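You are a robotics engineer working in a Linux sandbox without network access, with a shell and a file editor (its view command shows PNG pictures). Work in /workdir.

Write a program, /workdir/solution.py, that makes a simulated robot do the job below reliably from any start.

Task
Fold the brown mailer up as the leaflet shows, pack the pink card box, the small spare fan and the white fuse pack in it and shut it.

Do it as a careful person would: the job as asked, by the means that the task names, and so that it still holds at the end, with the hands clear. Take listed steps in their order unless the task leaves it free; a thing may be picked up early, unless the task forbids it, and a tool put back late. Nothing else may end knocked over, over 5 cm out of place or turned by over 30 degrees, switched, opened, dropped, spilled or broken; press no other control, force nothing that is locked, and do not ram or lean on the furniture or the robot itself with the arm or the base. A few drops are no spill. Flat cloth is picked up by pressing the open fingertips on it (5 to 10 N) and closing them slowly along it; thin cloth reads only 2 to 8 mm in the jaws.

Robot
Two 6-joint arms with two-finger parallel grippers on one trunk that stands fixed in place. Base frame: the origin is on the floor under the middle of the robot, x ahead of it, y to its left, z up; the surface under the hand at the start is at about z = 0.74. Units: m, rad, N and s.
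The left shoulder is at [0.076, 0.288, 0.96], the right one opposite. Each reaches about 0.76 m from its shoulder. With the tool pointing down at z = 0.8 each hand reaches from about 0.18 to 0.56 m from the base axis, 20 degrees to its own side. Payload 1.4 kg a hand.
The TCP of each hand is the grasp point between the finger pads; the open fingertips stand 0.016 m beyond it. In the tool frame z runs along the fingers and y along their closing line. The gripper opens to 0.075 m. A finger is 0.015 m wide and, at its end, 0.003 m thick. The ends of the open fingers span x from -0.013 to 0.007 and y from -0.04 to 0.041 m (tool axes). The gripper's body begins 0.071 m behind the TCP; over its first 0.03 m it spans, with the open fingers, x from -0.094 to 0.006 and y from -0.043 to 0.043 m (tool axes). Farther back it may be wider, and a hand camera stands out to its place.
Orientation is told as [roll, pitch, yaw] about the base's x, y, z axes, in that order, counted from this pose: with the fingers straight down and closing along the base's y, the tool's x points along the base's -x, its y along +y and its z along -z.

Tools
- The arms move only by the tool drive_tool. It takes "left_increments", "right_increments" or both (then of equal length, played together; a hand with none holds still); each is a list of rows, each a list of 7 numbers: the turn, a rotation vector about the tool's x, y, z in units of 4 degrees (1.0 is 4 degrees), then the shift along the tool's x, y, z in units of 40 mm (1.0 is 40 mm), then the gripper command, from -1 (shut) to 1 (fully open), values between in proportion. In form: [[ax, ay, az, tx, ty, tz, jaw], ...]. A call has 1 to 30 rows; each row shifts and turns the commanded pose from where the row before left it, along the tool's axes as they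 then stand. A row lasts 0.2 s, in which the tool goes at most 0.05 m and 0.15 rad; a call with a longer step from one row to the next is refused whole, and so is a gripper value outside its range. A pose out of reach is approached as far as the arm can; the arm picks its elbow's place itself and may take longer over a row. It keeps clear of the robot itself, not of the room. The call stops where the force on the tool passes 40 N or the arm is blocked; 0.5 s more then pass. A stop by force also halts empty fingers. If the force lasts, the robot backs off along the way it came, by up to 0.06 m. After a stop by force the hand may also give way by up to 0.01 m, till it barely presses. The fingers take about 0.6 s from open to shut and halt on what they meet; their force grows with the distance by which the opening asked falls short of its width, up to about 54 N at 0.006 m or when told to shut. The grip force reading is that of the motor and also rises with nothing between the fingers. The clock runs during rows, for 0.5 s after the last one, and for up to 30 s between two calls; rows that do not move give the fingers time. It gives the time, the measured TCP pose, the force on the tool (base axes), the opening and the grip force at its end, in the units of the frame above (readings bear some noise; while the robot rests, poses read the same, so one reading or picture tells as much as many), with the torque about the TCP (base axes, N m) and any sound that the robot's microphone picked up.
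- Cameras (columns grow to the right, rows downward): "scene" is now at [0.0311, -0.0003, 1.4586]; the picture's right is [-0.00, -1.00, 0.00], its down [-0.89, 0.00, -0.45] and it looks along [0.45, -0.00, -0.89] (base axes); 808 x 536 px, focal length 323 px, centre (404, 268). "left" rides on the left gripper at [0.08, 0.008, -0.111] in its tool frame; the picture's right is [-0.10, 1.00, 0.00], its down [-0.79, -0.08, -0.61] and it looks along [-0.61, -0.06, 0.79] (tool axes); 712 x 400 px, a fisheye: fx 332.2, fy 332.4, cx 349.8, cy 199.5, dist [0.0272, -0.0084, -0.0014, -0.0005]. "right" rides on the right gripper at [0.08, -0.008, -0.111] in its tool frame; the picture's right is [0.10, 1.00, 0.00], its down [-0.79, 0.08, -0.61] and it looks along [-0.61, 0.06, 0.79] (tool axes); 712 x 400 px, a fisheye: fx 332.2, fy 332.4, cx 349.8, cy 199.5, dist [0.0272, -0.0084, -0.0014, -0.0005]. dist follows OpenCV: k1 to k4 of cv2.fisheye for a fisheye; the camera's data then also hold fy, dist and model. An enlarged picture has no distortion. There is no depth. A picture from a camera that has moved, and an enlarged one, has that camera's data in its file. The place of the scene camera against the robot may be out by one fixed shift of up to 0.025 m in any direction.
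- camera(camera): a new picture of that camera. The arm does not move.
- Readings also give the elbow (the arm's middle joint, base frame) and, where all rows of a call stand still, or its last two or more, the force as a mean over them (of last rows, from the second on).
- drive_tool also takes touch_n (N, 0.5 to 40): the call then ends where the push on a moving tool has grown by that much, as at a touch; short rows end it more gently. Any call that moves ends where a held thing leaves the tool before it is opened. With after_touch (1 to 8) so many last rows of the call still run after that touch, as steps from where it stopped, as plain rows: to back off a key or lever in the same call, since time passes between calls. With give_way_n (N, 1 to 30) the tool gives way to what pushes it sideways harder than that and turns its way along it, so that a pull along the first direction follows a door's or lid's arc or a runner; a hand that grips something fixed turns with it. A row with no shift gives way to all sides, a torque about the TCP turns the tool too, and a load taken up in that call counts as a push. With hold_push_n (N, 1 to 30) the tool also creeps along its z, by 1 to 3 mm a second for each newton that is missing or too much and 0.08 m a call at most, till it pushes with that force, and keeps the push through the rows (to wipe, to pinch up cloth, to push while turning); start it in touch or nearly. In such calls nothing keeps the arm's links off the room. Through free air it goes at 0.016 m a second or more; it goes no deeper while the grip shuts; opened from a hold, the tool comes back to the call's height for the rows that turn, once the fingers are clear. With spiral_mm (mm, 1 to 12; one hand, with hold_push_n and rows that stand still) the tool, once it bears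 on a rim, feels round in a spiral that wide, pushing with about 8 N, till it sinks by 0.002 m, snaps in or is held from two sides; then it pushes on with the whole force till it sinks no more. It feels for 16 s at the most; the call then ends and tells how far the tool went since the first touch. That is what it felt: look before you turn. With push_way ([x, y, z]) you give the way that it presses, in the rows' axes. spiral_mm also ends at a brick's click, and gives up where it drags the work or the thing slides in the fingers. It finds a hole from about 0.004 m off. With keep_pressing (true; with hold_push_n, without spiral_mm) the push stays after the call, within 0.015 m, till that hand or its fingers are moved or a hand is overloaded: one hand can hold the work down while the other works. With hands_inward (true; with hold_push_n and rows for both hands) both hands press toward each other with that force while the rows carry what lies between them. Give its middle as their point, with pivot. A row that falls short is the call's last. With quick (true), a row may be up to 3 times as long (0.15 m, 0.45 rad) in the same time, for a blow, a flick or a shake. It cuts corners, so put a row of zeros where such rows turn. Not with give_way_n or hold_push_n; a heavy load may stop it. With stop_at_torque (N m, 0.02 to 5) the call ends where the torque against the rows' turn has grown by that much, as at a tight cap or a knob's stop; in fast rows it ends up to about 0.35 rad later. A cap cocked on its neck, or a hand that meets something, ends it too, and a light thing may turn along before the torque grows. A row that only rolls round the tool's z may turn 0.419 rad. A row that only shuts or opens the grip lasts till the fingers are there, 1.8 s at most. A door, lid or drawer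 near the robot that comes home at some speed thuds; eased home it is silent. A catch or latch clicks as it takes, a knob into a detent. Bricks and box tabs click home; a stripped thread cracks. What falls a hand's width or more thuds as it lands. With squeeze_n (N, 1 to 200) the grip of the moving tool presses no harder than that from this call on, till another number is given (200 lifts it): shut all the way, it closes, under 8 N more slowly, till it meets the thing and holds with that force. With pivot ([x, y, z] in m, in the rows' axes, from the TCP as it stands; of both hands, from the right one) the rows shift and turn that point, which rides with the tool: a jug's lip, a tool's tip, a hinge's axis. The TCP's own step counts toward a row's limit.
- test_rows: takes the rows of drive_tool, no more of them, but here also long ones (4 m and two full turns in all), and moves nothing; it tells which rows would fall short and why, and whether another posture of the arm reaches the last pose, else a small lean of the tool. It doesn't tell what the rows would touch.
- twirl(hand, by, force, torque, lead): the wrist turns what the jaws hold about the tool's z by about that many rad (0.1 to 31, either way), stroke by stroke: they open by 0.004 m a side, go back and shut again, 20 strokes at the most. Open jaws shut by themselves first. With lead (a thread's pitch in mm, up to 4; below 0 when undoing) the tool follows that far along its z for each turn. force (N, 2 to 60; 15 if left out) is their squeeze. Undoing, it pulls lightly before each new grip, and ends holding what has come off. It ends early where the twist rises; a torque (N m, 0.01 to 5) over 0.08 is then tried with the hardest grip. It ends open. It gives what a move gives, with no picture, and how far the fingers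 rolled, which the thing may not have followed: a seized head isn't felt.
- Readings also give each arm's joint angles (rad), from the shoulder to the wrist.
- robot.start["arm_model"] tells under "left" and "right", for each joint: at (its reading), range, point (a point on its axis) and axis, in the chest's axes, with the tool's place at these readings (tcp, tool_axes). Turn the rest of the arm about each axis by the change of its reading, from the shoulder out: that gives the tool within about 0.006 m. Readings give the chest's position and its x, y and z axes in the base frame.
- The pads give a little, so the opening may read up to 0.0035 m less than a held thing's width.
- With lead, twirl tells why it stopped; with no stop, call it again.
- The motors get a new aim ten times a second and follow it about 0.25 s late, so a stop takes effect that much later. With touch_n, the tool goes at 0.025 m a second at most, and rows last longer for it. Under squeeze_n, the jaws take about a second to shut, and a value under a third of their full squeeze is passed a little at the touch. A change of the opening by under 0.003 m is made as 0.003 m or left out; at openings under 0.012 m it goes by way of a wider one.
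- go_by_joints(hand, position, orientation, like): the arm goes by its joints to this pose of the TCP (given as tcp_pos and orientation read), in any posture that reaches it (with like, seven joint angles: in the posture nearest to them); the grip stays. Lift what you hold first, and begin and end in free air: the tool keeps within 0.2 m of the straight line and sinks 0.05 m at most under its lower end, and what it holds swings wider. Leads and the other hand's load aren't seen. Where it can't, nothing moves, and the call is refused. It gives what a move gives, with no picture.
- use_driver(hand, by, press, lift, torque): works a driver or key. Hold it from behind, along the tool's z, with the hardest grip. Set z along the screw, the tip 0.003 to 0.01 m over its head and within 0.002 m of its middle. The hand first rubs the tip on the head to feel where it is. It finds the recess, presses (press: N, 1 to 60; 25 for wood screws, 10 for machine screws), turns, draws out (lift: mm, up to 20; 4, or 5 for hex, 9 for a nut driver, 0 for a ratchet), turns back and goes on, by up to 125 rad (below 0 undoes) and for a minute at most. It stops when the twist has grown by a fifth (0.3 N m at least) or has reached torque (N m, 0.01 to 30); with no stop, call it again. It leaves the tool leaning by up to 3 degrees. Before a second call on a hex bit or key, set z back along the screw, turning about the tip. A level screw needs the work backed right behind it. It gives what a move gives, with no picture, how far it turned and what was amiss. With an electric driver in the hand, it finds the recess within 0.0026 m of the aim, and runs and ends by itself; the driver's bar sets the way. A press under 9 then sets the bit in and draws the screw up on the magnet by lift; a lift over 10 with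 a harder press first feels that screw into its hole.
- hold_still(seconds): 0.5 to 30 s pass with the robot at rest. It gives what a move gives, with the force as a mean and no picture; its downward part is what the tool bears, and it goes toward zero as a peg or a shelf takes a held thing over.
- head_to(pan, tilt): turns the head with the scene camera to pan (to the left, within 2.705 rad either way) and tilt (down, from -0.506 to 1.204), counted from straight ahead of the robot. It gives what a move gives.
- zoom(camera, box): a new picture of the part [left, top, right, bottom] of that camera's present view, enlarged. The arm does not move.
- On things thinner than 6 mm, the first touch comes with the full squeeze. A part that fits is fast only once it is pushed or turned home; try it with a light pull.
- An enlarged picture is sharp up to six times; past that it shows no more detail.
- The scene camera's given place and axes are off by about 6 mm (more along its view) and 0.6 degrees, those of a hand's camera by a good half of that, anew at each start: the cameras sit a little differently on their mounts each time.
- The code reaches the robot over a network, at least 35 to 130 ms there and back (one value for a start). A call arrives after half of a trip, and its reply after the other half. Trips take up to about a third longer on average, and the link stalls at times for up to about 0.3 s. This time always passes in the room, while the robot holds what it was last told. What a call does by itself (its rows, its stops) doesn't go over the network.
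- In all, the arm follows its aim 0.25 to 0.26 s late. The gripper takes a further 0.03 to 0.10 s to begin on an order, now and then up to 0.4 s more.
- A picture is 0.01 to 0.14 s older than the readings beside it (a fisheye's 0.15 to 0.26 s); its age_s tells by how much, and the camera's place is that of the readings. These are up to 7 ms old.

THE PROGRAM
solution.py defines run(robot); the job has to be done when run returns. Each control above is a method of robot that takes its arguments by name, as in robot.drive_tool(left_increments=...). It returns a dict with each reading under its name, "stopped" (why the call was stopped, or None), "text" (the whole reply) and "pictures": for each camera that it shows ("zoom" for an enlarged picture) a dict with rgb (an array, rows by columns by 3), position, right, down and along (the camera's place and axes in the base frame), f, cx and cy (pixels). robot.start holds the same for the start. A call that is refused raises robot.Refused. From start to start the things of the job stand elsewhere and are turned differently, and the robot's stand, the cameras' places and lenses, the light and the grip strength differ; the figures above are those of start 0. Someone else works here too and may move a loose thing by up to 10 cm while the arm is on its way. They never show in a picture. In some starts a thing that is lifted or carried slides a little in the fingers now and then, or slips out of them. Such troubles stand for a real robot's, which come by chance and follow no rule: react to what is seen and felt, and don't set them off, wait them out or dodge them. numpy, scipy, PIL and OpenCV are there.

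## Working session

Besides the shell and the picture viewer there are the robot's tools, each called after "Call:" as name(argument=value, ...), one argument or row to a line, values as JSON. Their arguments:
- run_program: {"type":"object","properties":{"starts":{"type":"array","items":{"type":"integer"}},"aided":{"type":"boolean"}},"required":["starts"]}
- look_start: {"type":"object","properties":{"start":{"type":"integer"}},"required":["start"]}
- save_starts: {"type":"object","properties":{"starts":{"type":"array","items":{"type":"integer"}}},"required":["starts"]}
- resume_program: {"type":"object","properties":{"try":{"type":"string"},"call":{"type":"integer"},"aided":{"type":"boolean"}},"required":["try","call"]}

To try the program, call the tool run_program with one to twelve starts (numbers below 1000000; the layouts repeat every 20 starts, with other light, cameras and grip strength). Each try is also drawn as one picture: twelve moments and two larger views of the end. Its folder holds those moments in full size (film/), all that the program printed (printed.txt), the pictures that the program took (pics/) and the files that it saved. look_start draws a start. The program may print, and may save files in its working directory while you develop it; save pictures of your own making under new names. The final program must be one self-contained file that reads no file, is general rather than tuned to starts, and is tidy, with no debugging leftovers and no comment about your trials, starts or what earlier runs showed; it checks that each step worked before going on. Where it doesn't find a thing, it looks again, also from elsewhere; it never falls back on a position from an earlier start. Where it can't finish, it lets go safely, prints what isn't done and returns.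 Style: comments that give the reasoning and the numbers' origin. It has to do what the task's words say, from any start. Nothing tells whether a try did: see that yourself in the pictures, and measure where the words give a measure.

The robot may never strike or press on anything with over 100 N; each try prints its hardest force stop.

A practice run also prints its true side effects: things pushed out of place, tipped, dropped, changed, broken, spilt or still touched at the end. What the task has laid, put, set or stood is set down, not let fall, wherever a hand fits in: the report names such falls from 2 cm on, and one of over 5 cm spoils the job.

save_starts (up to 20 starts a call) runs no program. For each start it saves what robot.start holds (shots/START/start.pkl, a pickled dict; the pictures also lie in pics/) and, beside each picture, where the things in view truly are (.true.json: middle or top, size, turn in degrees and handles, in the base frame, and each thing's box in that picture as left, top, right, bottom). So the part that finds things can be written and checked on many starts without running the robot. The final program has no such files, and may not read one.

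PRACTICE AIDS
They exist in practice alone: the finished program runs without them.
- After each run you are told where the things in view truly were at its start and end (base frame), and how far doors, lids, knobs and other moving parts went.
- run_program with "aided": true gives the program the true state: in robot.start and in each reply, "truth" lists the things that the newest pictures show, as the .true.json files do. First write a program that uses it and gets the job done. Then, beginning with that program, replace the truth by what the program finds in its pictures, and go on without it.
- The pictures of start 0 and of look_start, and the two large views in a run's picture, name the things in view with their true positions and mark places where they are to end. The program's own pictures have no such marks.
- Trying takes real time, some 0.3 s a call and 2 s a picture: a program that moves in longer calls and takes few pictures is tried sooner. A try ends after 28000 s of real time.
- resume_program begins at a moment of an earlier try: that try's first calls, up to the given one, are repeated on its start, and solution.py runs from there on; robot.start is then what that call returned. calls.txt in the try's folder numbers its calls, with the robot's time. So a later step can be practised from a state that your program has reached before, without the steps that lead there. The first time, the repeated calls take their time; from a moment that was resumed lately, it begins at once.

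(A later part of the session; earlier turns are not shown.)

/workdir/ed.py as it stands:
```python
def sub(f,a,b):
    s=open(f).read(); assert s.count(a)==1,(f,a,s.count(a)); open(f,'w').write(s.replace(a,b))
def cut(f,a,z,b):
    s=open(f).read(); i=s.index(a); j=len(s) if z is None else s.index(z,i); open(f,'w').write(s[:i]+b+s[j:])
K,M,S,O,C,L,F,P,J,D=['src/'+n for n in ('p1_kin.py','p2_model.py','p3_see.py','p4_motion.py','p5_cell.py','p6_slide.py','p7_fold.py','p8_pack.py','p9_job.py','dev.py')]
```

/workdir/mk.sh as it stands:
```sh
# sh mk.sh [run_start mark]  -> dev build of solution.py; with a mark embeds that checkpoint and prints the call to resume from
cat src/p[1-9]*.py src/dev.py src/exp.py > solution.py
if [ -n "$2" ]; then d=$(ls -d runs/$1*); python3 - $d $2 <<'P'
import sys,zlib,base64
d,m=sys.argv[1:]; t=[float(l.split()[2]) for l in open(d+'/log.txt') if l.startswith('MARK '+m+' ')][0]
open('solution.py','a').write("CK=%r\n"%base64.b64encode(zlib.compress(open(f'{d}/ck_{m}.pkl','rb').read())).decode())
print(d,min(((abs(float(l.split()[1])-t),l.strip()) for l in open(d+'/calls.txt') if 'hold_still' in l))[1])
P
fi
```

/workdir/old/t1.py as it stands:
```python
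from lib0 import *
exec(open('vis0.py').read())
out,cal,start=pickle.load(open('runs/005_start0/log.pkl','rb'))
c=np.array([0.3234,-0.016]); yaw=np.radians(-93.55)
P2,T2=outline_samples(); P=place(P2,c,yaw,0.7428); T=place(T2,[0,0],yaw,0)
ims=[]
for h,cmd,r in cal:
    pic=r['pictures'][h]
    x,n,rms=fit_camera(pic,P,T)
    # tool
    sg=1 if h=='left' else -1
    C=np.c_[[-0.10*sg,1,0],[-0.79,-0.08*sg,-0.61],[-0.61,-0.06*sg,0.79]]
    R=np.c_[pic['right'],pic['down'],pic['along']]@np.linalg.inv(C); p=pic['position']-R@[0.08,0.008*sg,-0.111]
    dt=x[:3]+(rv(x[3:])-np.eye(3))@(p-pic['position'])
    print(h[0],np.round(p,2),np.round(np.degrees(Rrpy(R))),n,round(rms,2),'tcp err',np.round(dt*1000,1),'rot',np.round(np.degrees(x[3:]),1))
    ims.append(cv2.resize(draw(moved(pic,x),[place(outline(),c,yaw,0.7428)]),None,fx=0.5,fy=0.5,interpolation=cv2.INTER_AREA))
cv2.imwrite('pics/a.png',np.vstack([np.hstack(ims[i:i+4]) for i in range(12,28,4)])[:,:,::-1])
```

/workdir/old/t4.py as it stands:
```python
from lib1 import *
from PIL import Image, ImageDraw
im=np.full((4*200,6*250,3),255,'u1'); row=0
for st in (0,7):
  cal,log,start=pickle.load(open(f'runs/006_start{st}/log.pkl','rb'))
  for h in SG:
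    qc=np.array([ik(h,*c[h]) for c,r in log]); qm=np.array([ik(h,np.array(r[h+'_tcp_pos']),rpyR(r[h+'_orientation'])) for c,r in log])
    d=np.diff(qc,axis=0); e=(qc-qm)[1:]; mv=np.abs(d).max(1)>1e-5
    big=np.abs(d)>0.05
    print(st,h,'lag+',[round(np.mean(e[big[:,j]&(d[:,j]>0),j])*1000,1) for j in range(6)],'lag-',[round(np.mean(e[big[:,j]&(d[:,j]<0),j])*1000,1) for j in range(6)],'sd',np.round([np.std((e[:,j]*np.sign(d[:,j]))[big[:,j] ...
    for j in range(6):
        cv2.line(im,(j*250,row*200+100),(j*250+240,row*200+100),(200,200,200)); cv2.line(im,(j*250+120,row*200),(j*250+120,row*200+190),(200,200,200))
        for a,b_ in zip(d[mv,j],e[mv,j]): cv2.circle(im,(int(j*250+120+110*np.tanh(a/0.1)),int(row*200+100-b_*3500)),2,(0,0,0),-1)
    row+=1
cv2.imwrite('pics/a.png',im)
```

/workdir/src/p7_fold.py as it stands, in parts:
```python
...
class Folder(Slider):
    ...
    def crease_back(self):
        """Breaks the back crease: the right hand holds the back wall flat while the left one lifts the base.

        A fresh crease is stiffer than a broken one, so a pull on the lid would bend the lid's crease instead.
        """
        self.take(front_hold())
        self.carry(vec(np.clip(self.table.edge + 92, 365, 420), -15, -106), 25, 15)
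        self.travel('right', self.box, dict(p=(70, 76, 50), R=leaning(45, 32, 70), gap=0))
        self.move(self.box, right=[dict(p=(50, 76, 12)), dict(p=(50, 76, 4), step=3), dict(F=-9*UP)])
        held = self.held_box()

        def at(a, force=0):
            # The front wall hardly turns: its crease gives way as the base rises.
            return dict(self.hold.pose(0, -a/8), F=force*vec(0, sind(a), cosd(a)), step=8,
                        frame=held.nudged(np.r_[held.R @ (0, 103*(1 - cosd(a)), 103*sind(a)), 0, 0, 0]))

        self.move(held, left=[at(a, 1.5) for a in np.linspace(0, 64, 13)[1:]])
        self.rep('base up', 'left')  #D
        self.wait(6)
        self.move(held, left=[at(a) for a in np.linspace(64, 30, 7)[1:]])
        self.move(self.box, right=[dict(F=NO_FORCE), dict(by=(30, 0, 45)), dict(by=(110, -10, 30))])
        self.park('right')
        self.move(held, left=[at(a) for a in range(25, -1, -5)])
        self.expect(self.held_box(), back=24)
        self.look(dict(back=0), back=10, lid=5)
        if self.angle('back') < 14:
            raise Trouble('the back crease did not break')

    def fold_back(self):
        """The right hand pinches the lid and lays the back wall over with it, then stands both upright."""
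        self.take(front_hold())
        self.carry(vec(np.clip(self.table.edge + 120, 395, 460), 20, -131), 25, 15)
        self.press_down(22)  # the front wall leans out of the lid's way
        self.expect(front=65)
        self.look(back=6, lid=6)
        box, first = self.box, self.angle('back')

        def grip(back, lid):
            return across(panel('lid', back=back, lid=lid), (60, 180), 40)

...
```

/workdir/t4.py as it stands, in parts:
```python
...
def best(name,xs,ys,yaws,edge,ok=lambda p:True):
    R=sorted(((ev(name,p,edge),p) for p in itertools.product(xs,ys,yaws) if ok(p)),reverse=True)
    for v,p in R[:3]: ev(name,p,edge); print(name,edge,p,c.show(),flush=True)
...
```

```bash
cd /workdir && cat src/p8_pack.py src/p9_job.py src/dev.py src/exp.py; cat off.py t1.py t4.py
```

```text
# ----------------------------------------------------------------------------------------- packing

PACKING = vec(465, -20, -90)  # here both hands reach into the tray
ASIDE = 330  # beyond this |y| a thing is out of the way of the blank and of the hands that fold it


def item_grip(span, lean, height=0):
    """In a thing's own frame: the lowest corner of the fingertips stays 3 mm over what it lies on."""
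    return dict(p=(3 + 6.5*abs(sind(lean)) + height)*UP, R=leaning(span, lean))


class Packer(Folder):
    def arm_spheres(self):
        return np.vstack([arm.spheres() for arm in self.arms.values()])

    def find(self, item):
        item.pose = None
        for view in self.views():
            pose = search_item(view, item, self.arm_spheres())
            if pose is not None:
                u, v, _ = abs(self.box.local(vec(*pose[:2], TABLE)))
                item.floor = CARD*(u < 80 and v < 51)
                item.pose = fit_item(self.close_up(vec(*pose[:2], TABLE), 70) if view is self.scene else view,
                                     item, pose)
                if item.pose is not None:
                    self.found(item)  #D
                    return self.park()
        raise Trouble(f'the {item.name} was not found')

    def ease(self, item, hand, span, lean, frame, height):
        """How easily a hand holds a thing there and that far above: the least of its joints' play and its room."""
        arm, grip = self.arms[hand], item_grip(span, lean)
        tip, R = frame.point(grip['p']), frame.R @ grip['R']
        spare = min(arm.reach(tip + h*UP, R) for h in (0, height))
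        if spare < 0.04:
            return -1
        others = [other.solid() for other in self.items if other is not item and other.pose is not None
                  and not other.floor]
        room = clearance(arm.spheres((tip - 16*R[:, 2], R, 75)), others + self.table.solids()[2:] + [STAND])
        return min(spare, 0.4, (room - 4)/40)

    def packing_grasp(self, item, pose, box):
        """The best (ease, hand, span, lean) for taking a thing from this pose into the tray."""
        return max((min(self.ease(item, hand, span, lean, on_table(*pose), 60),
                        self.ease(item, hand, span, lean, box.times(Frame((item.u, 2, CARD), rz(item.bearing - span))), 85))
                    - 0.001*abs(lean), hand, span, lean)
                   for hand in SIDE for span in item.spans for lean in item.leans)

    def pick(self, item, hand, span, lean):
        """Takes a last look from close by, grips with 10 N, which dents nothing, and lifts by 27 mm."""
        gap = min(item.width(span)/cosd(wrap(span, 90)) + 30, 75)
        self.travel(hand, on_table(*item.pose), dict(item_grip(span, lean, 55), gap=gap))
        view, _ = self.hand_view(hand)
        pose = fit_item(view, item, item.pose)
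        self.found(item, pose)  #D
        if pose is None or np.linalg.norm(pose[:2] - item.pose[:2]) > 12:
            raise Trouble(f'the {item.name} is no longer where it was')
        at = on_table(*pose).nudged(np.r_[item.floor*UP, 0, 0, 0])
        self.move(at, dict(squeeze_n=10), **{hand: [dict(item_grip(span, lean, 25), step=10), dict(n=2),
                                                    dict(item_grip(span, lean), step=6), dict(gap=-5, n=8)]})
        item.pose, item.floor, self.carried = None, 0, (item, hand, span, lean)
        self.move(at, **{hand: [dict(item_grip(span, lean, 27), step=7)]})
        self.check_grip()

    def check_grip(self):
        item, hand, span, _ = self.carried
        self.rep('grip ' + item.colour, hand)  #D
        if not -5 < self.arms[hand].opening - item.width(span) < 3:
            raise Trouble(f'the {item.name} is not in the jaws')

    def set_down(self, frame, opening, aside=(0, 0, 0)):
        """Lowers what is carried onto the frame's origin, opens the jaws by a little and rises."""
        item, hand, span, lean = self.carried
        self.check_grip()
        grip = item_grip(span, lean)
        self.move(frame, **{hand: [dict(grip, p=grip['p'] + aside + 5*UP, step=7),
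                                   dict(p=grip['p'] - 0.5*UP, step=3), dict(n=2)]})
        self.check_grip()
        self.carried = None
        self.move(frame, **{hand: [dict(gap=min(item.width(span) + opening, 75), n=5)]})
        self.move(frame, dict(squeeze_n=200), **{hand: [dict(by=40*UP, step=8), dict(by=40*UP, step=14)]})

    def set_aside(self, item):
        """Moves a thing to a bare spot beside the work, from where it can be packed later."""
        hand = 'left' if item.pose[1] > 0 else 'right'
        # A card box far off, with its length across the arm, is gripped askew and turns straight in the jaws.
        spans = (0, 90, 180, 270) if max(item.size) < 60 else np.add.outer(item.spans, (0, 20, -20, 35, -35)).ravel()
        grasps = sorted(((self.ease(item, hand, span, lean, on_table(*item.pose), 55)
                          - 0.002*lean - 0.005*abs(wrap(span, 90)), span, lean)
                         for span in spans for lean in (0, 15, 28, 38, 48)), reverse=True)
        bare = Table(self.overview()).bare | (np.linalg.norm(MAP[..., :2] - item.pose[:2], axis=2) < item.radius + 15)
        room = CELL*cv2.distanceTransform(bare.astype('u1'), cv2.DIST_L2, 5)
        spots = MAP[::4, ::4][(room[::4, ::4] > item.radius + 12) & (SIDE[hand]*MAP[::4, ::4, 1] > ASIDE + 15)]
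        spots = sorted(spots, key=lambda spot: np.linalg.norm(spot[:2] - (410, SIDE[hand]*ASIDE)))
        others = [other.pose[:2] for other in self.items if other is not item and other.pose is not None]
        spots = [spot for spot in spots if all(np.linalg.norm(spot[:2] - other) > 100 for other in others)]
        for (_, span, lean), spot in itertools.product(grasps[:3], spots[:150:3]):
            straight = span - wrap(span, 90)
            pose = vec(*spot[:2], 180 - straight)
            if min(self.ease(item, hand, span, lean, on_table(*item.pose), 55),
                   self.ease(item, hand, straight, lean, on_table(*pose), 80),
                   self.packing_grasp(item, pose, on_table(*PACKING))[0] - 0.05) > 0:
                break
        else:
            raise Trouble(f'there is no way to move the {item.name} aside')
        say('   aside', item.colour, item.pose, '->', pose, span, lean)  #D
        self.pick(item, hand, span, lean)
        self.carried = (item, hand, straight, lean)
        self.travel(hand, on_table(*pose), item_grip(straight, lean, 27))
        self.set_down(on_table(*pose), 24)
        item.pose = pose
        self.park(hand)

    def clear_the_middle(self):
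        self.look()
        for item in self.items:
            self.find(item)
        for item in sorted(self.items, key=lambda item: -abs(item.pose[1])):
            if abs(item.pose[1]) < ASIDE:
                self.set_aside(item)

    def pack(self, item):
        self.look()
        if self.distance_to(PACKING) > 25:
            self.take(front_hold())
            self.carry(PACKING)
        if self.hold:
            self.release(self.hold.hand)
        self.find(item)
        if self.packing_grasp(item, item.pose, self.box)[0] < 0:
            self.set_aside(item)
        _, hand, span, lean = self.packing_grasp(item, item.pose, self.box)
        self.pick(item, hand, span, lean)

        def place(u=item.u, v=2):
            return self.box.times(Frame((u, v, CARD), rz(item.bearing - span)))

        # It is carried low as far as the tray's side, so that it would not fall far if it slipped.
        self.travel(hand, place(-SIDE[hand]*165, -30), item_grip(span, lean, 27))
        self.check_grip()
        self.confirm()
        self.move(place(-SIDE[hand]*165, -30), **{hand: [
            dict(item_grip(span, lean, 78), step=12), dict(item_grip(span, lean, 78), frame=place(v=-10), step=14),
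            dict(item_grip(span, lean, 70), frame=place(), step=8)]})
        # The outer two come down 3 mm nearer to the side walls, clear of the card box in the middle.
        self.set_down(place(), 6, rz(span - item.bearing) @ (3*np.sign(item.u)*(abs(item.u) > 20), 0, 0))
        item.pose, item.floor = flat_pose(place()), CARD
        view, _ = self.hand_view(hand)
        self.found(item, fit_item(view, item, item.pose))  #D
        self.move(self.box, **{hand: [dict(by=(0, -30, 20))]})
        self.park(hand)
        self.look()


# ----------------------------------------------------------------------------------------- the job

class Job(Packer):
    def __init__(self, robot):
        super().__init__(robot)
        self.hold, self.troubles = None, []

    def steps(self):
        return [('look round and calibrate the arms', self.calibrate),
                ('move the things out of the way', self.clear_the_middle),
                ('fold the front wall', self.fold_front),
                ('crease the back wall', self.crease_back),
                ('fold the back wall', self.fold_back),
                ('fold the right side', lambda: self.fold_side(1)),
                ('fold the left side', lambda: self.fold_side(-1)),
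                *[(f'pack the {item.name}', lambda item=item: self.pack(item)) for item in self.items],
                ('fold the left wing', lambda: self.fold_wing(-1)),
                ('fold the right wing', lambda: self.fold_wing(1)),
                ('bend the tuck', self.crease_tuck),
                ('shut the lid', self.shut_lid)]

    def let_go(self):
        """Sets down what is carried and takes both hands away, the one that holds the mailer last."""
        if self.carried:
            item, hand, span, lean = self.carried
            self.carried = None
            if self.arms[hand].opening > 20:
                drop = self.arms[hand].tip()[2] - TABLE - item_grip(span, lean)['p'][2]
                self.move(WORLD, **{hand: [dict(by=-drop*UP, step=6), dict(gap=75, n=5)]})
        for hand in sorted(SIDE, key=lambda hand: bool(self.hold) and self.hold.hand == hand):
            arm = self.arms[hand]
            if np.linalg.norm(arm.tip() - self.parked(hand)['p']) > 25:
                self.release(hand, min(arm.opening + 25, 75) if arm.opening > 0.8 else 0)

    def do(self, first=0):
        steps = self.steps()
        for i, (name, step) in enumerate(steps):
            if i < first: continue  #D
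            for tries_left in (2, 1, 0):
                try:
                    say('==', i, name)  #D
                    step()
                    self.mark(f's{i + 1}')  #D
                    break
                except (Trouble, self.robot.Refused) as trouble:
                    self.troubles.append(trouble)
                    self.rep(f'TROUBLE {trouble}', 'left', 'right'); say([f'{f.name}:{f.lineno}' for f in traceback.extract_tb(trouble.__traceback__)])  #D
                    if STOP: return  #D
                    self.let_go()
                    if not tries_left:
                        print(f'Stopped because {trouble}. Not done:', ', '.join(name for name, _ in steps[i:]))
                        return
            if i + 1 >= LAST: return  #D


import pickle, sys, time, base64, zlib, traceback
np.set_printoptions(precision=1, suppress=True, linewidth=200)
def say(*a):
    with open('log.txt', 'a') as f: print(*a, file=f)
TN = {'front wall': 'front', 'back wall': 'back', 'lid': 'lid', 'tuck flap': 'tuck'}
for _n, _w in (('R', 'right'), ('L', 'left')): TN.update({_w+' front ear': 'front_ear'+_n, _w+' back ear': 'back_ear'+_n, _w+' outer wall': 'outer'+_n, _w+' wall top': 'top'+_n, _w+' inner wall': 'inner'+_n, _w+' lid wing': 'wing'+_n})
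TRUE = {}; THINGS = {}; SHOWN = {}; NOW = dict(t=0, pic=0)
class Spy:
    def __init__(s, robot): s.r = robot; s.start = robot.start; s.Refused = robot.Refused; s.got(robot.start)
    def got(s, r):
        NOW['t'] = r.get('time', NOW['t'])
        for t in r.get('truth', []):
            n = t['name'].replace('brown mailer ', ''); THINGS[n] = t
            if n in TN: TRUE[TN[n]] = t['now']
            if n == 'brown mailer': TRUE.update(x=1000*t['centre'][0], y=1000*t['centre'][1], z=1000*t['centre'][2]-741.4, yaw=t['yaw'], tilt=t['tilt'])
        odd = [l for l in r.get('text', '').split('\n') if any(k in l for k in ('heard', 'stopped in', 'out of reach'))]
        if odd: say('   NOTE', *[l[:160] for l in odd])
        return r
    def __getattr__(s, n):
        def call(**k):
            r = s.got(getattr(s.r, n)(**k))
            if r.get('pictures'): NOW['pic'] += 1; pickle.dump((NOW['pic'], NOW['t'], n, k, dict(TRUE), {a: b for a, b in THINGS.items() if a not in TN}), open('truth.pkl', 'ab'))
            return r
        return call
def short(k): return k.replace('front_ear', 'fe').replace('back_ear', 'be')
def _rep(s, tag, *hs, f=0, frame=None):
    fr = frame or (s.box if s.mailer else WORLD); o = f"{NOW['t']:.0f} {tag} "
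    for h in hs: a = s.arms[h]; o += f"{h[0]}{np.round(fr.local(a.tip(f))).astype(int).tolist()} g{a.opening:.1f} F{np.round(a.force@fr.R).astype(int).tolist()} ".replace(', ', ',')
    ch = {k: round(v) for k, v in TRUE.items() if abs(SHOWN.get(k, 0)-v) >= 1.5}; SHOWN.update(ch)
    say(o+' '.join(f'{short(k)}={v}' for k, v in ch.items()))
def _seen(s, wrong, state, sure, found):
    say(f"   seen #{NOW['pic']} wrong{wrong:.0f} n{found.sum()} "+' '.join(f"{short(k)}={state[k]:.0f}({wrap(state[k]-TRUE.get(k, state[k])):+.1f}~{v:.1f})" for k, v in sure.items()))
def _check(s, paths):
    n = max(map(len, paths.values())); g = []
    for k in sorted(set(list(range(0, n, 3))+[n-1])):
        S = {h: s.arms[h].spheres(paths[h][k] if h in paths else None) for h in SIDE}
        g.append((clearance(S['left'], (), S['right']), min(clearance(a, [STAND]) for a in S.values()), min(clearance(a, s.table.solids()[2:]) for a in S.values())))
    g = np.min(g, 0)
    if g.min() < 10: say('   TIGHT hands,stand,leaflet', np.round(g))
def _calibrated(s, sights, fit, usual):
    r = fit.fun[39:].reshape(-1, 6); x = fit.x*usual
    say('CAL cost', round(fit.cost), len(r), 'worst rms', np.sort(np.sqrt((r**2).mean(1)))[-4:], 'blank err', [round(float(wrap(s.mailer[k]-TRUE.get(k, 0))), 1) for k in ('x', 'y', 'yaw')])
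def _plain(o):
    if isinstance(o, Frame): return ('Frame', o.origin, o.R)
    return o
def _mark(s, name):
    s.wait(0.5); say('MARK', name, NOW['t'])
    d = {k: v for k, v in s.__dict__.items() if k not in ('robot', 'arms', 'items', 'scene', 'carried', 'hold', 'table', 'troubles')}; d['hold'] = s.hold and s.hold.__dict__
    pickle.dump((d, {h: {k: _plain(v) for k, v in a.__dict__.items()} for h, a in s.arms.items()}, [(i.pose, i.floor) for i in s.items], TRUE, (s.table.edge, s.table.ends, s.table.leaflet[0].corners)), open(f'ck_{name}.pkl', 'wb'))
def _resume(s):
    d, A, poses, T, tab = pickle.loads(zlib.decompress(base64.b64decode(CK))); s.__dict__.update(d); TRUE.update(T)
    for h, a in s.arms.items(): a.__dict__.update({k: Frame(*v[1:]) if isinstance(v, tuple) and isinstance(v[0], str) else v for k, v in A[h].items()})
    for i, p in zip(s.items, poses): i.pose, i.floor = p
    if s.hold: h = Hold.__new__(Hold); h.__dict__.update(s.hold); s.hold = h
    s.table = Table.__new__(Table); s.table.edge, s.table.ends = tab[:2]; s.table.leaflet = prism(tab[2][:, :2], TABLE, 1100)
    s.overview()
Body.rep, Body.seen, Body.check, Body.calibrated, Body.mark, Body.resume = _rep, _seen, _check, _calibrated, _mark, _resume
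CK = None
def _found(s, item, pose=0):
    T = THINGS.get(item.name); p = item.pose if isinstance(pose, int) else pose
    if p is None or not T: return say('   item', item.colour, p)
    say('   item', item.colour, p, 'err', p[:2]-1000*np.array(T['centre'][:2]), round(wrap(p[2]-T['yaw'], 90), 1), 'true z', round(1000*T['centre'][2]-748, 1), 'tilt', T['tilt'], 'in box', s.box.local(1000*np.array(T['centre']))[:2] if item.floor else '')
Body.found = _found; STOP = True; LAST = 99
def run(robot):
    job = Job(Spy(robot)); job.do()
# offline harness: the program with a kinematic stand-in for the robot
import glob,json,subprocess
exec(''.join(open(f).read() for f in sorted(glob.glob('src/p[1-9]*.py'))+['src/dev.py']))
LAY=pickle.load(open('lay.pkl','rb'))
def say(*a): print(*a)
def load(f):
    p={k:np.array(v) if isinstance(v,list) else v for k,v in json.load(open(f[:-4]+'.json')).items()}; p['rgb']=cv2.imread(f)[...,::-1].copy(); return p
def overlay(view,solids,im=None,col=(255,0,0)):
    im=view.rgb.copy() if im is None else im
    for p,f in solids:
        n=len(p.corners)//2
        for C in (p.corners[:n],p.corners[n:])[:1+(p.offsets[-1]>3)]:
            Q=f.point(np.vstack([np.linspace(a,b,5) for a,b in zip(C,np.roll(C,-1,0))]))
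            cv2.polylines(im,[np.round(view.project(Q).clip(-2000,2000)*16).astype('i4')],True,col,1,cv2.LINE_AA,4)
    return im
def montage(ims,n=3,s=0.6,name='pics/a.png'):
    W,H=int(808*s),int(536*s); o=[]
    for a in ims:
        k=min(W/a.shape[1],H/a.shape[0]); a=cv2.resize(a,None,fx=k,fy=k,interpolation=cv2.INTER_AREA); z=np.zeros((H,W,3),'u1'); z[:min(H,a.shape[0]),:min(W,a.shape[1])]=a[:H,:W]; o.append(z)
    while len(o)%n: o.append(o[0]*0)
    cv2.imwrite(name,np.vstack([np.hstack(o[i:i+n]) for i in range(0,len(o),n)])[...,::-1])
class Fake:
    Refused=ZeroDivisionError
    def __init__(s,n): s.start=pickle.load(open(f'shots/{n}/start.pkl','rb')); s.calls=0; s.rows=0
def fake_table(edge,left=475,right=516,leaflet=420):
    t=Table.__new__(Table); t.edge=edge; t.ends=dict(left=left,right=right); t.leaflet=block((edge+leaflet,1200),(-200,200),(TABLE,1100))
    t.bare=((MAP[...,0]>edge)&(MAP[...,0]<edge+leaflet)&(MAP[...,1]<left)&(MAP[...,1]>-right)).astype('u1'); return t
class Dry(Job):
    def __init__(s,n,edge=None):
        Job.__init__(s,Fake(n)); L=LAY[n]; s.mailer=dict(L['blank']); s.table=fake_table(edge or L['edge']); s.quiet=True; s.worst={}; s.tag=''
        for it in s.items: it.pose=vec(*L['items'].get(it.name,(500,-280,10)))
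    def drive(s,paths,options=None):
        for h,p in paths.items():
            a=s.arms[h]; a.rows(p); a.measured=a.sent=a.goal; a.opening=a.gap if a.gap>=0 else s.carried[0].width(s.carried[2]) if s.carried else 9 if s.mailer.get('outerR',0)>80 and h=='right' and not s.mailer.get('wingL') and not s.mailer.get('outerL') else 2; a.lag=a.lag*0
        s.robot.calls+=1; s.robot.rows+=len(p); s.sounds.append('click'); return dict(text='',stopped=None)
    def wait(s,t): s.robot.rows+=5*t
    def look(s,*g,**k): s.robot.rows+=25
    def find(s,item): pass
    def rep(s,*a,**k):
        s.tag=a[0]
        if not s.quiet: print(a[0])
    def mark(s,n): pass
    def found(s,*a): pass
    def hand_view(s,h): return None,None
    def overview(s): return None
    def check(s,paths):
        n=max(map(len,paths.values()))
        for k in sorted(set(list(range(0,n,3))+[n-1])):
            S={h:s.arms[h].spheres(paths[h][k] if h in paths else None) for h in SIDE}
            v=dict(hands=clearance(S['left'],(),S['right']),stand=min(clearance(a,[STAND]) for a in S.values()),walls=min(clearance(a,s.table.solids()[2:]) for a in S.values()))
            if not paths[list(paths)[0]][k] is None: v.update({'q'+h[0]:100*s.arms[h].spare(*paths[h][k][:2]) for h in paths})
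            for a,b in v.items(): s.worst[a]=min(s.worst.get(a,(999,'')),(b,s.tag))
    def show(s): o=' '.join(f'{k}:{v:.0f}@{t}' for k,(v,t) in sorted(s.worst.items(),key=lambda e:e[1][0])[:4]); s.worst={}; return o
from off import *
import off
def go(n):
    c=Dry(n); tab=c.table
    def T(view):
        t=fake_table(tab.edge)
        for p,f in mailer_solids(c.mailer)+[i.solid() for i in c.items if i.pose is not None]:
            t.bare[p.distance(f,(MAP+1.4*UP).reshape(-1,3)).reshape(MAP.shape[:2])<0]=0
        return t
    class TT(Table):
        def __new__(cls,view=None): return T(view) if view is None and busy else object.__new__(cls)
    off.fit_item=lambda v,i,p:p
    off.Table=lambda v:(setattr(off,'Table',Table),T(v),setattr(off,'Table',fn))[1]; fn=off.Table
    for name,step in c.steps()[1:]:
        t=time.time(); r=c.robot.rows
        try: step()
        except Trouble as e: print(n,name,'TROUBLE',e,traceback.format_exc().split('\n')[3::3]); break
        print(n,name,round(time.time()-t),round((c.robot.rows-r)*.2),c.show())
    off.Table=Table
for n in map(int,sys.argv[1:]): go(n)
from off import *
import off
off.say=lambda *a:0
ERR=[(vec(0,0,0,.04,.03,.05),vec(-12,0,0,0,0,0)),(vec(0,0,0,-.04,-.03,-.05),vec(12,0,0,0,0,0))]
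class T(Dry):
    def travel(s,hand,frame,goal):
        a=s.arms[hand]; e=a.plan([dict(goal,n=1)],frame)[-1]; a.goal=a.sent=e[:2]; a.gap=e[2]; s.move(frame,**{hand:[dict(n=1)]})
    def park(s,*hs):
        for h in hs or SIDE: s.travel(h,WORLD,s.parked(h))
    def move(s,frame,options=None,**ways):
        paths={h:s.arms[h].plan(w,frame) for h,w in ways.items()}; n=max(map(len,paths.values()))
        for p in paths.values(): p+=[p[-1]]*(n-len(p))
        for k in sorted(set(list(range(0,n,4))+[n-1])):
            S={h:s.arms[h].spheres(paths[h][k] if h in paths else None) for h in SIDE}
            v=dict(hands=clearance(S['left'],(),S['right']),stand=min(clearance(a,[STAND]) for a in S.values())-5,leaf=min(clearance(a,[s.table.leaflet]) for a in S.values()))
            for h in paths:
                p,R=paths[h][k][:2]; m=[]
                for o,b in ERR:
                    q=inverse(h,p-b[:3],R)-o; m.append(margin(q))
                v['q'+h[0]]=100*min(m)+10
            for a,b in v.items(): s.worst[a]=min(s.worst.get(a,(999,'')),(b,s.tag))
        for h,p in paths.items():
            a=s.arms[h]; a.goal=a.measured=a.sent=p[-1][:2]; a.gap,a.push=p[-1][2:4]; a.opening=a.gap if a.gap>=0 else 9 if s.side and h=='right' else 2
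        s.sounds.append('click')
    def held_box(s): return s.box
    def carry(s,goal,lift=6,outward=0):
        s.expect(on_table(*s.goal)); h=s.hold; s.travel(h.hand,s.box.mirrored(h.s),dict(h.pose(lift,outward),gap=-5)); s.move_holder(h.pose())
    def take(s,hold): s.hold=hold
    def slide_blank(s,goal,f): s.expect(on_table(*s.goal))
c=T(7); UPR=dict(front=87,back=85,lid=-12)
def take_too(c,hold): c.travel(hold.hand,c.box.mirrored(hold.s),dict(backed_off(hold.pose(),70),gap=45)); c.move(c.box.mirrored(hold.s),**{hold.hand:[hold.pose()]})
ST=dict(front=(lambda:(c.fold_front(),take_too(c,c.hold)),{}),crease=(c.crease_back,dict(front=87)),back=(c.fold_back,dict(front=87,back=24)),
 right=(lambda:(c.fold_side(1),take_too(c,side_hold())),UPR),left=(lambda:c.fold_side(-1),UPR),wing=(lambda:(c.fold_wing(1)),UPR),close=(lambda:(c.crease_tuck(),c.shut_lid()),dict(UPR,lid=-17)))
def ev(name,pose,edge=250):
    c.table=fake_table(edge,700,700,400); c.park(); c.worst={}; c.goal=vec(*pose); c.side=name=='left'; c.hold=None; c.mailer=dict(ST[name][1],x=0,y=0,yaw=0); c.expect(on_table(*pose))
    if name=='back': c.mailer['back']=24
    ST[name][0](); return min(v for v,t in c.worst.values())
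def best(name,xs,ys,yaws,edge,ok=lambda p:True):
    R=sorted(((ev(name,p,edge),p) for p in itertools.product(xs,ys,yaws) if ok(p)),reverse=True)
    for v,p in R[:3]: ev(name,p,edge); print(name,edge,p,c.show(),flush=True)
if __name__=='__main__':
    for n,p,e in (('front',(347,0,-87),250),('front',(482,0,-87),400),('crease',(365,-15,-106),250),('crease',(395,-15,-106),400),('back',(395,20,-131),250),('back',(440,20,-131),400),('right',(465,40,-100),250),('left',(460,-60,-81),250),('wing',(455,10,-108),250),('close',(465,0,-131),250)):
        t=time.time(); ev(n,p,e); print(n,p,e,c.show(),round(time.time()-t,1))
```

```bash
cd /workdir && cat > t_.py <<'E'
from t4 import *
import sys
if sys.argv[1]=='a':
    best('back',(430,445),(-60,-20,20),(-150,-140,-131,-120),400)
    best('back',(380,395),(-60,-20,20),(-150,-140,-131,-120),350)
else:
    best('crease',(400,430,445),(-55,-15,25),(-125,-115,-106,-95),400)
    best('crease',(370,385,400),(-55,-15,25),(-125,-115,-106,-95),350)
E
(time python3 t_.py a > o1.txt 2>&1) & (python3 t_.py b > o2.txt 2>&1); wait; cat o1.txt o2.txt
```

```text
back 400 (430, 20, -131) ql:18@held qr:21@held stand:55@held hands:72@sweep 153 f0.0
back 400 (430, -60, -140) ql:17@held qr:20@held stand:55@held hands:72@sweep 153 f0.0
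back 400 (445, -60, -140) ql:15@held qr:18@held stand:55@held hands:72@sweep 153 f0.0
back 350 (380, 20, -131) ql:24@held qr:30@held stand:42@sweep 153 f0.0 hands:72@sweep 153 f0.0
back 350 (395, 20, -131) ql:22@held qr:30@held stand:51@sweep 153 f0.0 hands:72@sweep 153 f0.0
back 350 (395, -60, -140) ql:22@held qr:25@held stand:34@sweep 153 f0.0 hands:72@sweep 153 f0.0
crease 400 (400, -15, -106) qr:29@base up ql:32@base up stand:55@base up hands:87@base up
crease 400 (400, -55, -106) ql:23@base up qr:33@base up stand:55@base up hands:86@base up
crease 400 (400, 25, -115) ql:22@base up qr:33@base up stand:55@base up hands:85@base up
crease 350 (385, 25, -106) qr:33@base up ql:42@base up stand:55@base up hands:86@base up
crease 350 (385, -15, -106) qr:33@base up ql:39@base up stand:55@base up hands:87@base up
crease 350 (370, 25, -106) qr:33@base up ql:46@base up stand:55@base up hands:86@base up
real	0m11.032s
user	0m10.911s
sys	0m0.072s
```

```bash
cd /workdir && python3 - <<'E'
from ed import *
sub(F,"np.clip(self.table.edge + 92, 365, 420), -15, -106)","np.clip(self.table.edge + 50, 370, 400), -15, -106)")
sub(F,"np.clip(self.table.edge + 120, 395, 460), 20, -131)","np.clip(self.table.edge + 60, 395, 425), 20, -131)")
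sub(D,"STOP = True","STOP = False")
E
python3 t1.py 2 7 0 2>&1 | cut -c1-200; sh mk.sh
```

```text
   aside black [450. 184.  99.] -> [456. 354.  90.] 90 0
2 move the things out of the way 1 24 walls:-62@ ql:26@grip black stand:60@grip black hands:378@
   stroke [ 495.9 -114.3 -109.4] -> [482.  -0. -87.] [-133.2  -53.3] [101 119]
   lags [ 4.3 -2.   0. ] [5.1 2.2 0. ]
   lags [ 0. -0.  0.] [-0.1 -0.   0. ]
2 fold the front wall 2 148 walls:-52@grip black qr:6@grip black ql:26@front top hands:45@sweep 132 f5.1
   held [ 395.9  -12.3 -106. ]
2 crease the back wall 1 48 ql:26@carried qr:27@base up walls:27@base up stand:58@base up
   held [ 421.2   21.9 -131. ]
2 fold the back wall 1 69 qr:11@carried ql:14@carried walls:19@carried stand:58@carried
   held [ 460.5   42.  -100. ]
2 fold the right side 2 157 ql:17@held walls:26@pinched ear hands:27@roll 160 qr:27@back_earR top
   held [455.  -62.1 -81. ]
2 fold the left side 2 157 ql:26@back_earL top stand:27@back_earL top qr:28@press 14 hands:31@roll 160
   held [460.5 -17.2 -90. ]
2 pack the pink card box 2 100 qr:8@carried ql:26@carried walls:27@carried stand:57@press 14
2 pack the small spare fan 1 50 walls:18@grip pink ql:26@grip black stand:59@grip pink hands:359@grip black
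2 pack the white fuse pack 1 48 qr:9@grip black walls:27@grip black stand:59@grip white hands:358@grip white
   held [450.7 -12.2 -72. ]
2 fold the left wing 1 65 ql:26@sweep 156 f3.7 qr:28@grip white walls:31@carried stand:50@sweep 156 f3.7
   held [ 450.7   12.2 -108. ]
2 fold the right wing 1 76 walls:26@carried qr:27@sweep 156 f3.7 ql:27@sweep 156 f3.7 hands:51@sweep 140 f2.7
   held [ 461.1    2.  -131. ]
2 bend the tuck 1 75 ql:15@carried stand:16@tuck 124 qr:20@tuck 90 walls:27@carried
2 shut the lid 1 43 qr:27@pressed walls:27@pressed stand:58@pressed hands:231@lid (60, 116) [-5. -0.  6.]
   aside pink [ 396. -326.   34.] -> [ 408. -354.    0.] 180 0
   aside black [555. 193.  56.] -> [408. 354.   0.] 180 15
7 move the things out of the way 2 49 walls:8@ ql:24@grip pink qr:27@grip pink stand:57@grip pink
   stroke [471.1 -17.  -84.2] -> [382.   0. -87.] [-73.  209.3] [133.2 -53.3]
   lags [ 5.9 -2.4  0. ] [3.6 2.1 0. ]
   lags [ 0. -0.  0.] [0. 0. 0.]
7 fold the front wall 2 136 walls:23@grip black ql:26@front top qr:27@front top hands:45@sweep 132 f5.2
   held [ 366.1  -12.1 -106. ]
7 crease the back wall 0 47 qr:27@base up walls:27@base up ql:36@carried stand:57@base up
   held [ 391.3   22.  -131. ]
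7 fold the back wall 1 67 ql:18@carried qr:21@carried walls:23@carried stand:52@sweep 153 f0.0
   held [ 460.5   42.  -100. ]
7 fold the right side 2 157 ql:21@held walls:26@pinched ear hands:27@roll 160 qr:27@back_earR top
   held [455.  -62.1 -81. ]
7 fold the left side 2 157 ql:26@back_earL top stand:27@back_earL top qr:28@press 14 hands:31@roll 160
   held [460.5 -17.2 -90. ]
7 pack the pink card box 1 89 ql:26@carried qr:27@grip pink walls:27@carried stand:56@carried
7 pack the small spare fan 1 49 walls:23@grip pink ql:26@grip black stand:57@grip pink hands:359@grip black
7 pack the white fuse pack 1 47 walls:27@grip black qr:27@grip white stand:58@grip black hands:358@grip white
   held [450.7 -12.2 -72. ]
7 fold the left wing 1 65 ql:26@sweep 156 f3.7 qr:28@grip white walls:31@carried stand:50@sweep 156 f3.7
   held [ 450.7   12.2 -108. ]
7 fold the right wing 1 76 walls:26@carried qr:27@sweep 156 f3.7 ql:27@sweep 156 f3.7 hands:51@sweep 140 f2.7
   held [ 461.1    2.  -131. ]
7 bend the tuck 1 75 ql:15@carried stand:16@tuck 124 qr:20@tuck 90 walls:27@carried
7 shut the lid 1 43 qr:27@pressed walls:27@pressed stand:58@pressed hands:231@lid (60, 116) [-5. -0.  6.]
   aside black [ 427.  310. -158.] -> [408. 354. -90.] 270 0
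   aside pink [ 430. -286.  121.] -> [ 408. -354.  180.] 0 0
   aside white [ 508. -228.  112.] -> [ 516. -354.  180.] 0 0
0 move the things out of the way 3 70 qr:24@grip white ql:26@grip black walls:26@grip white stand:56@grip white
   stroke [323.4 -16.2 -93.7] -> [347.5   0.  -87. ] [-133.2  -53.3] [101 119]
   lags [ 3.1 -2.3  0. ] [4.6 2.1 0. ]
   lags [ 0. -0.  0.] [0. 0. 0.]
0 fold the front wall 2 130 stand:11@grip white ql:26@front top qr:27@front top walls:27@front
   held [ 366.1  -12.1 -106. ]
0 crease the back wall 1 47 qr:27@base up walls:27@base up ql:36@carried stand:43@pinched wall
   held [ 391.3   22.  -131. ]
0 fold the back wall 1 67 ql:18@carried qr:21@carried walls:23@carried stand:52@sweep 153 f0.0
   held [ 460.5   42.  -100. ]
0 fold the right side 2 157 ql:21@held walls:26@pinched ear hands:27@roll 160 qr:27@back_earR top
   held [455.  -62.1 -81. ]
0 fold the left side 2 157 ql:26@back_earL top stand:27@back_earL top qr:28@press 14 hands:31@roll 160
   held [460.5 -17.2 -90. ]
0 pack the pink card box 1 89 ql:26@carried qr:27@grip pink walls:27@carried stand:56@carried
0 pack the small spare fan 1 44 ql:26@grip black walls:27@grip black stand:57@grip pink hands:359@grip black
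0 pack the white fuse pack 1 53 qr:8@grip black walls:27@grip white stand:59@grip white hands:358@grip white
   held [450.7 -12.2 -72. ]
0 fold the left wing 1 65 ql:26@sweep 156 f3.7 qr:28@grip white walls:31@carried stand:50@sweep 156 f3.7
   held [ 450.7   12.2 -108. ]
0 fold the right wing 1 76 walls:26@carried qr:27@sweep 156 f3.7 ql:27@sweep 156 f3.7 hands:51@sweep 140 f2.7
   held [ 461.1    2.  -131. ]
0 bend the tuck 1 75 ql:15@carried stand:16@tuck 124 qr:20@tuck 90 walls:27@carried
0 shut the lid 1 43 qr:27@pressed walls:27@pressed stand:58@pressed hands:231@lid (60, 116) [-5. -0.  6.]
```

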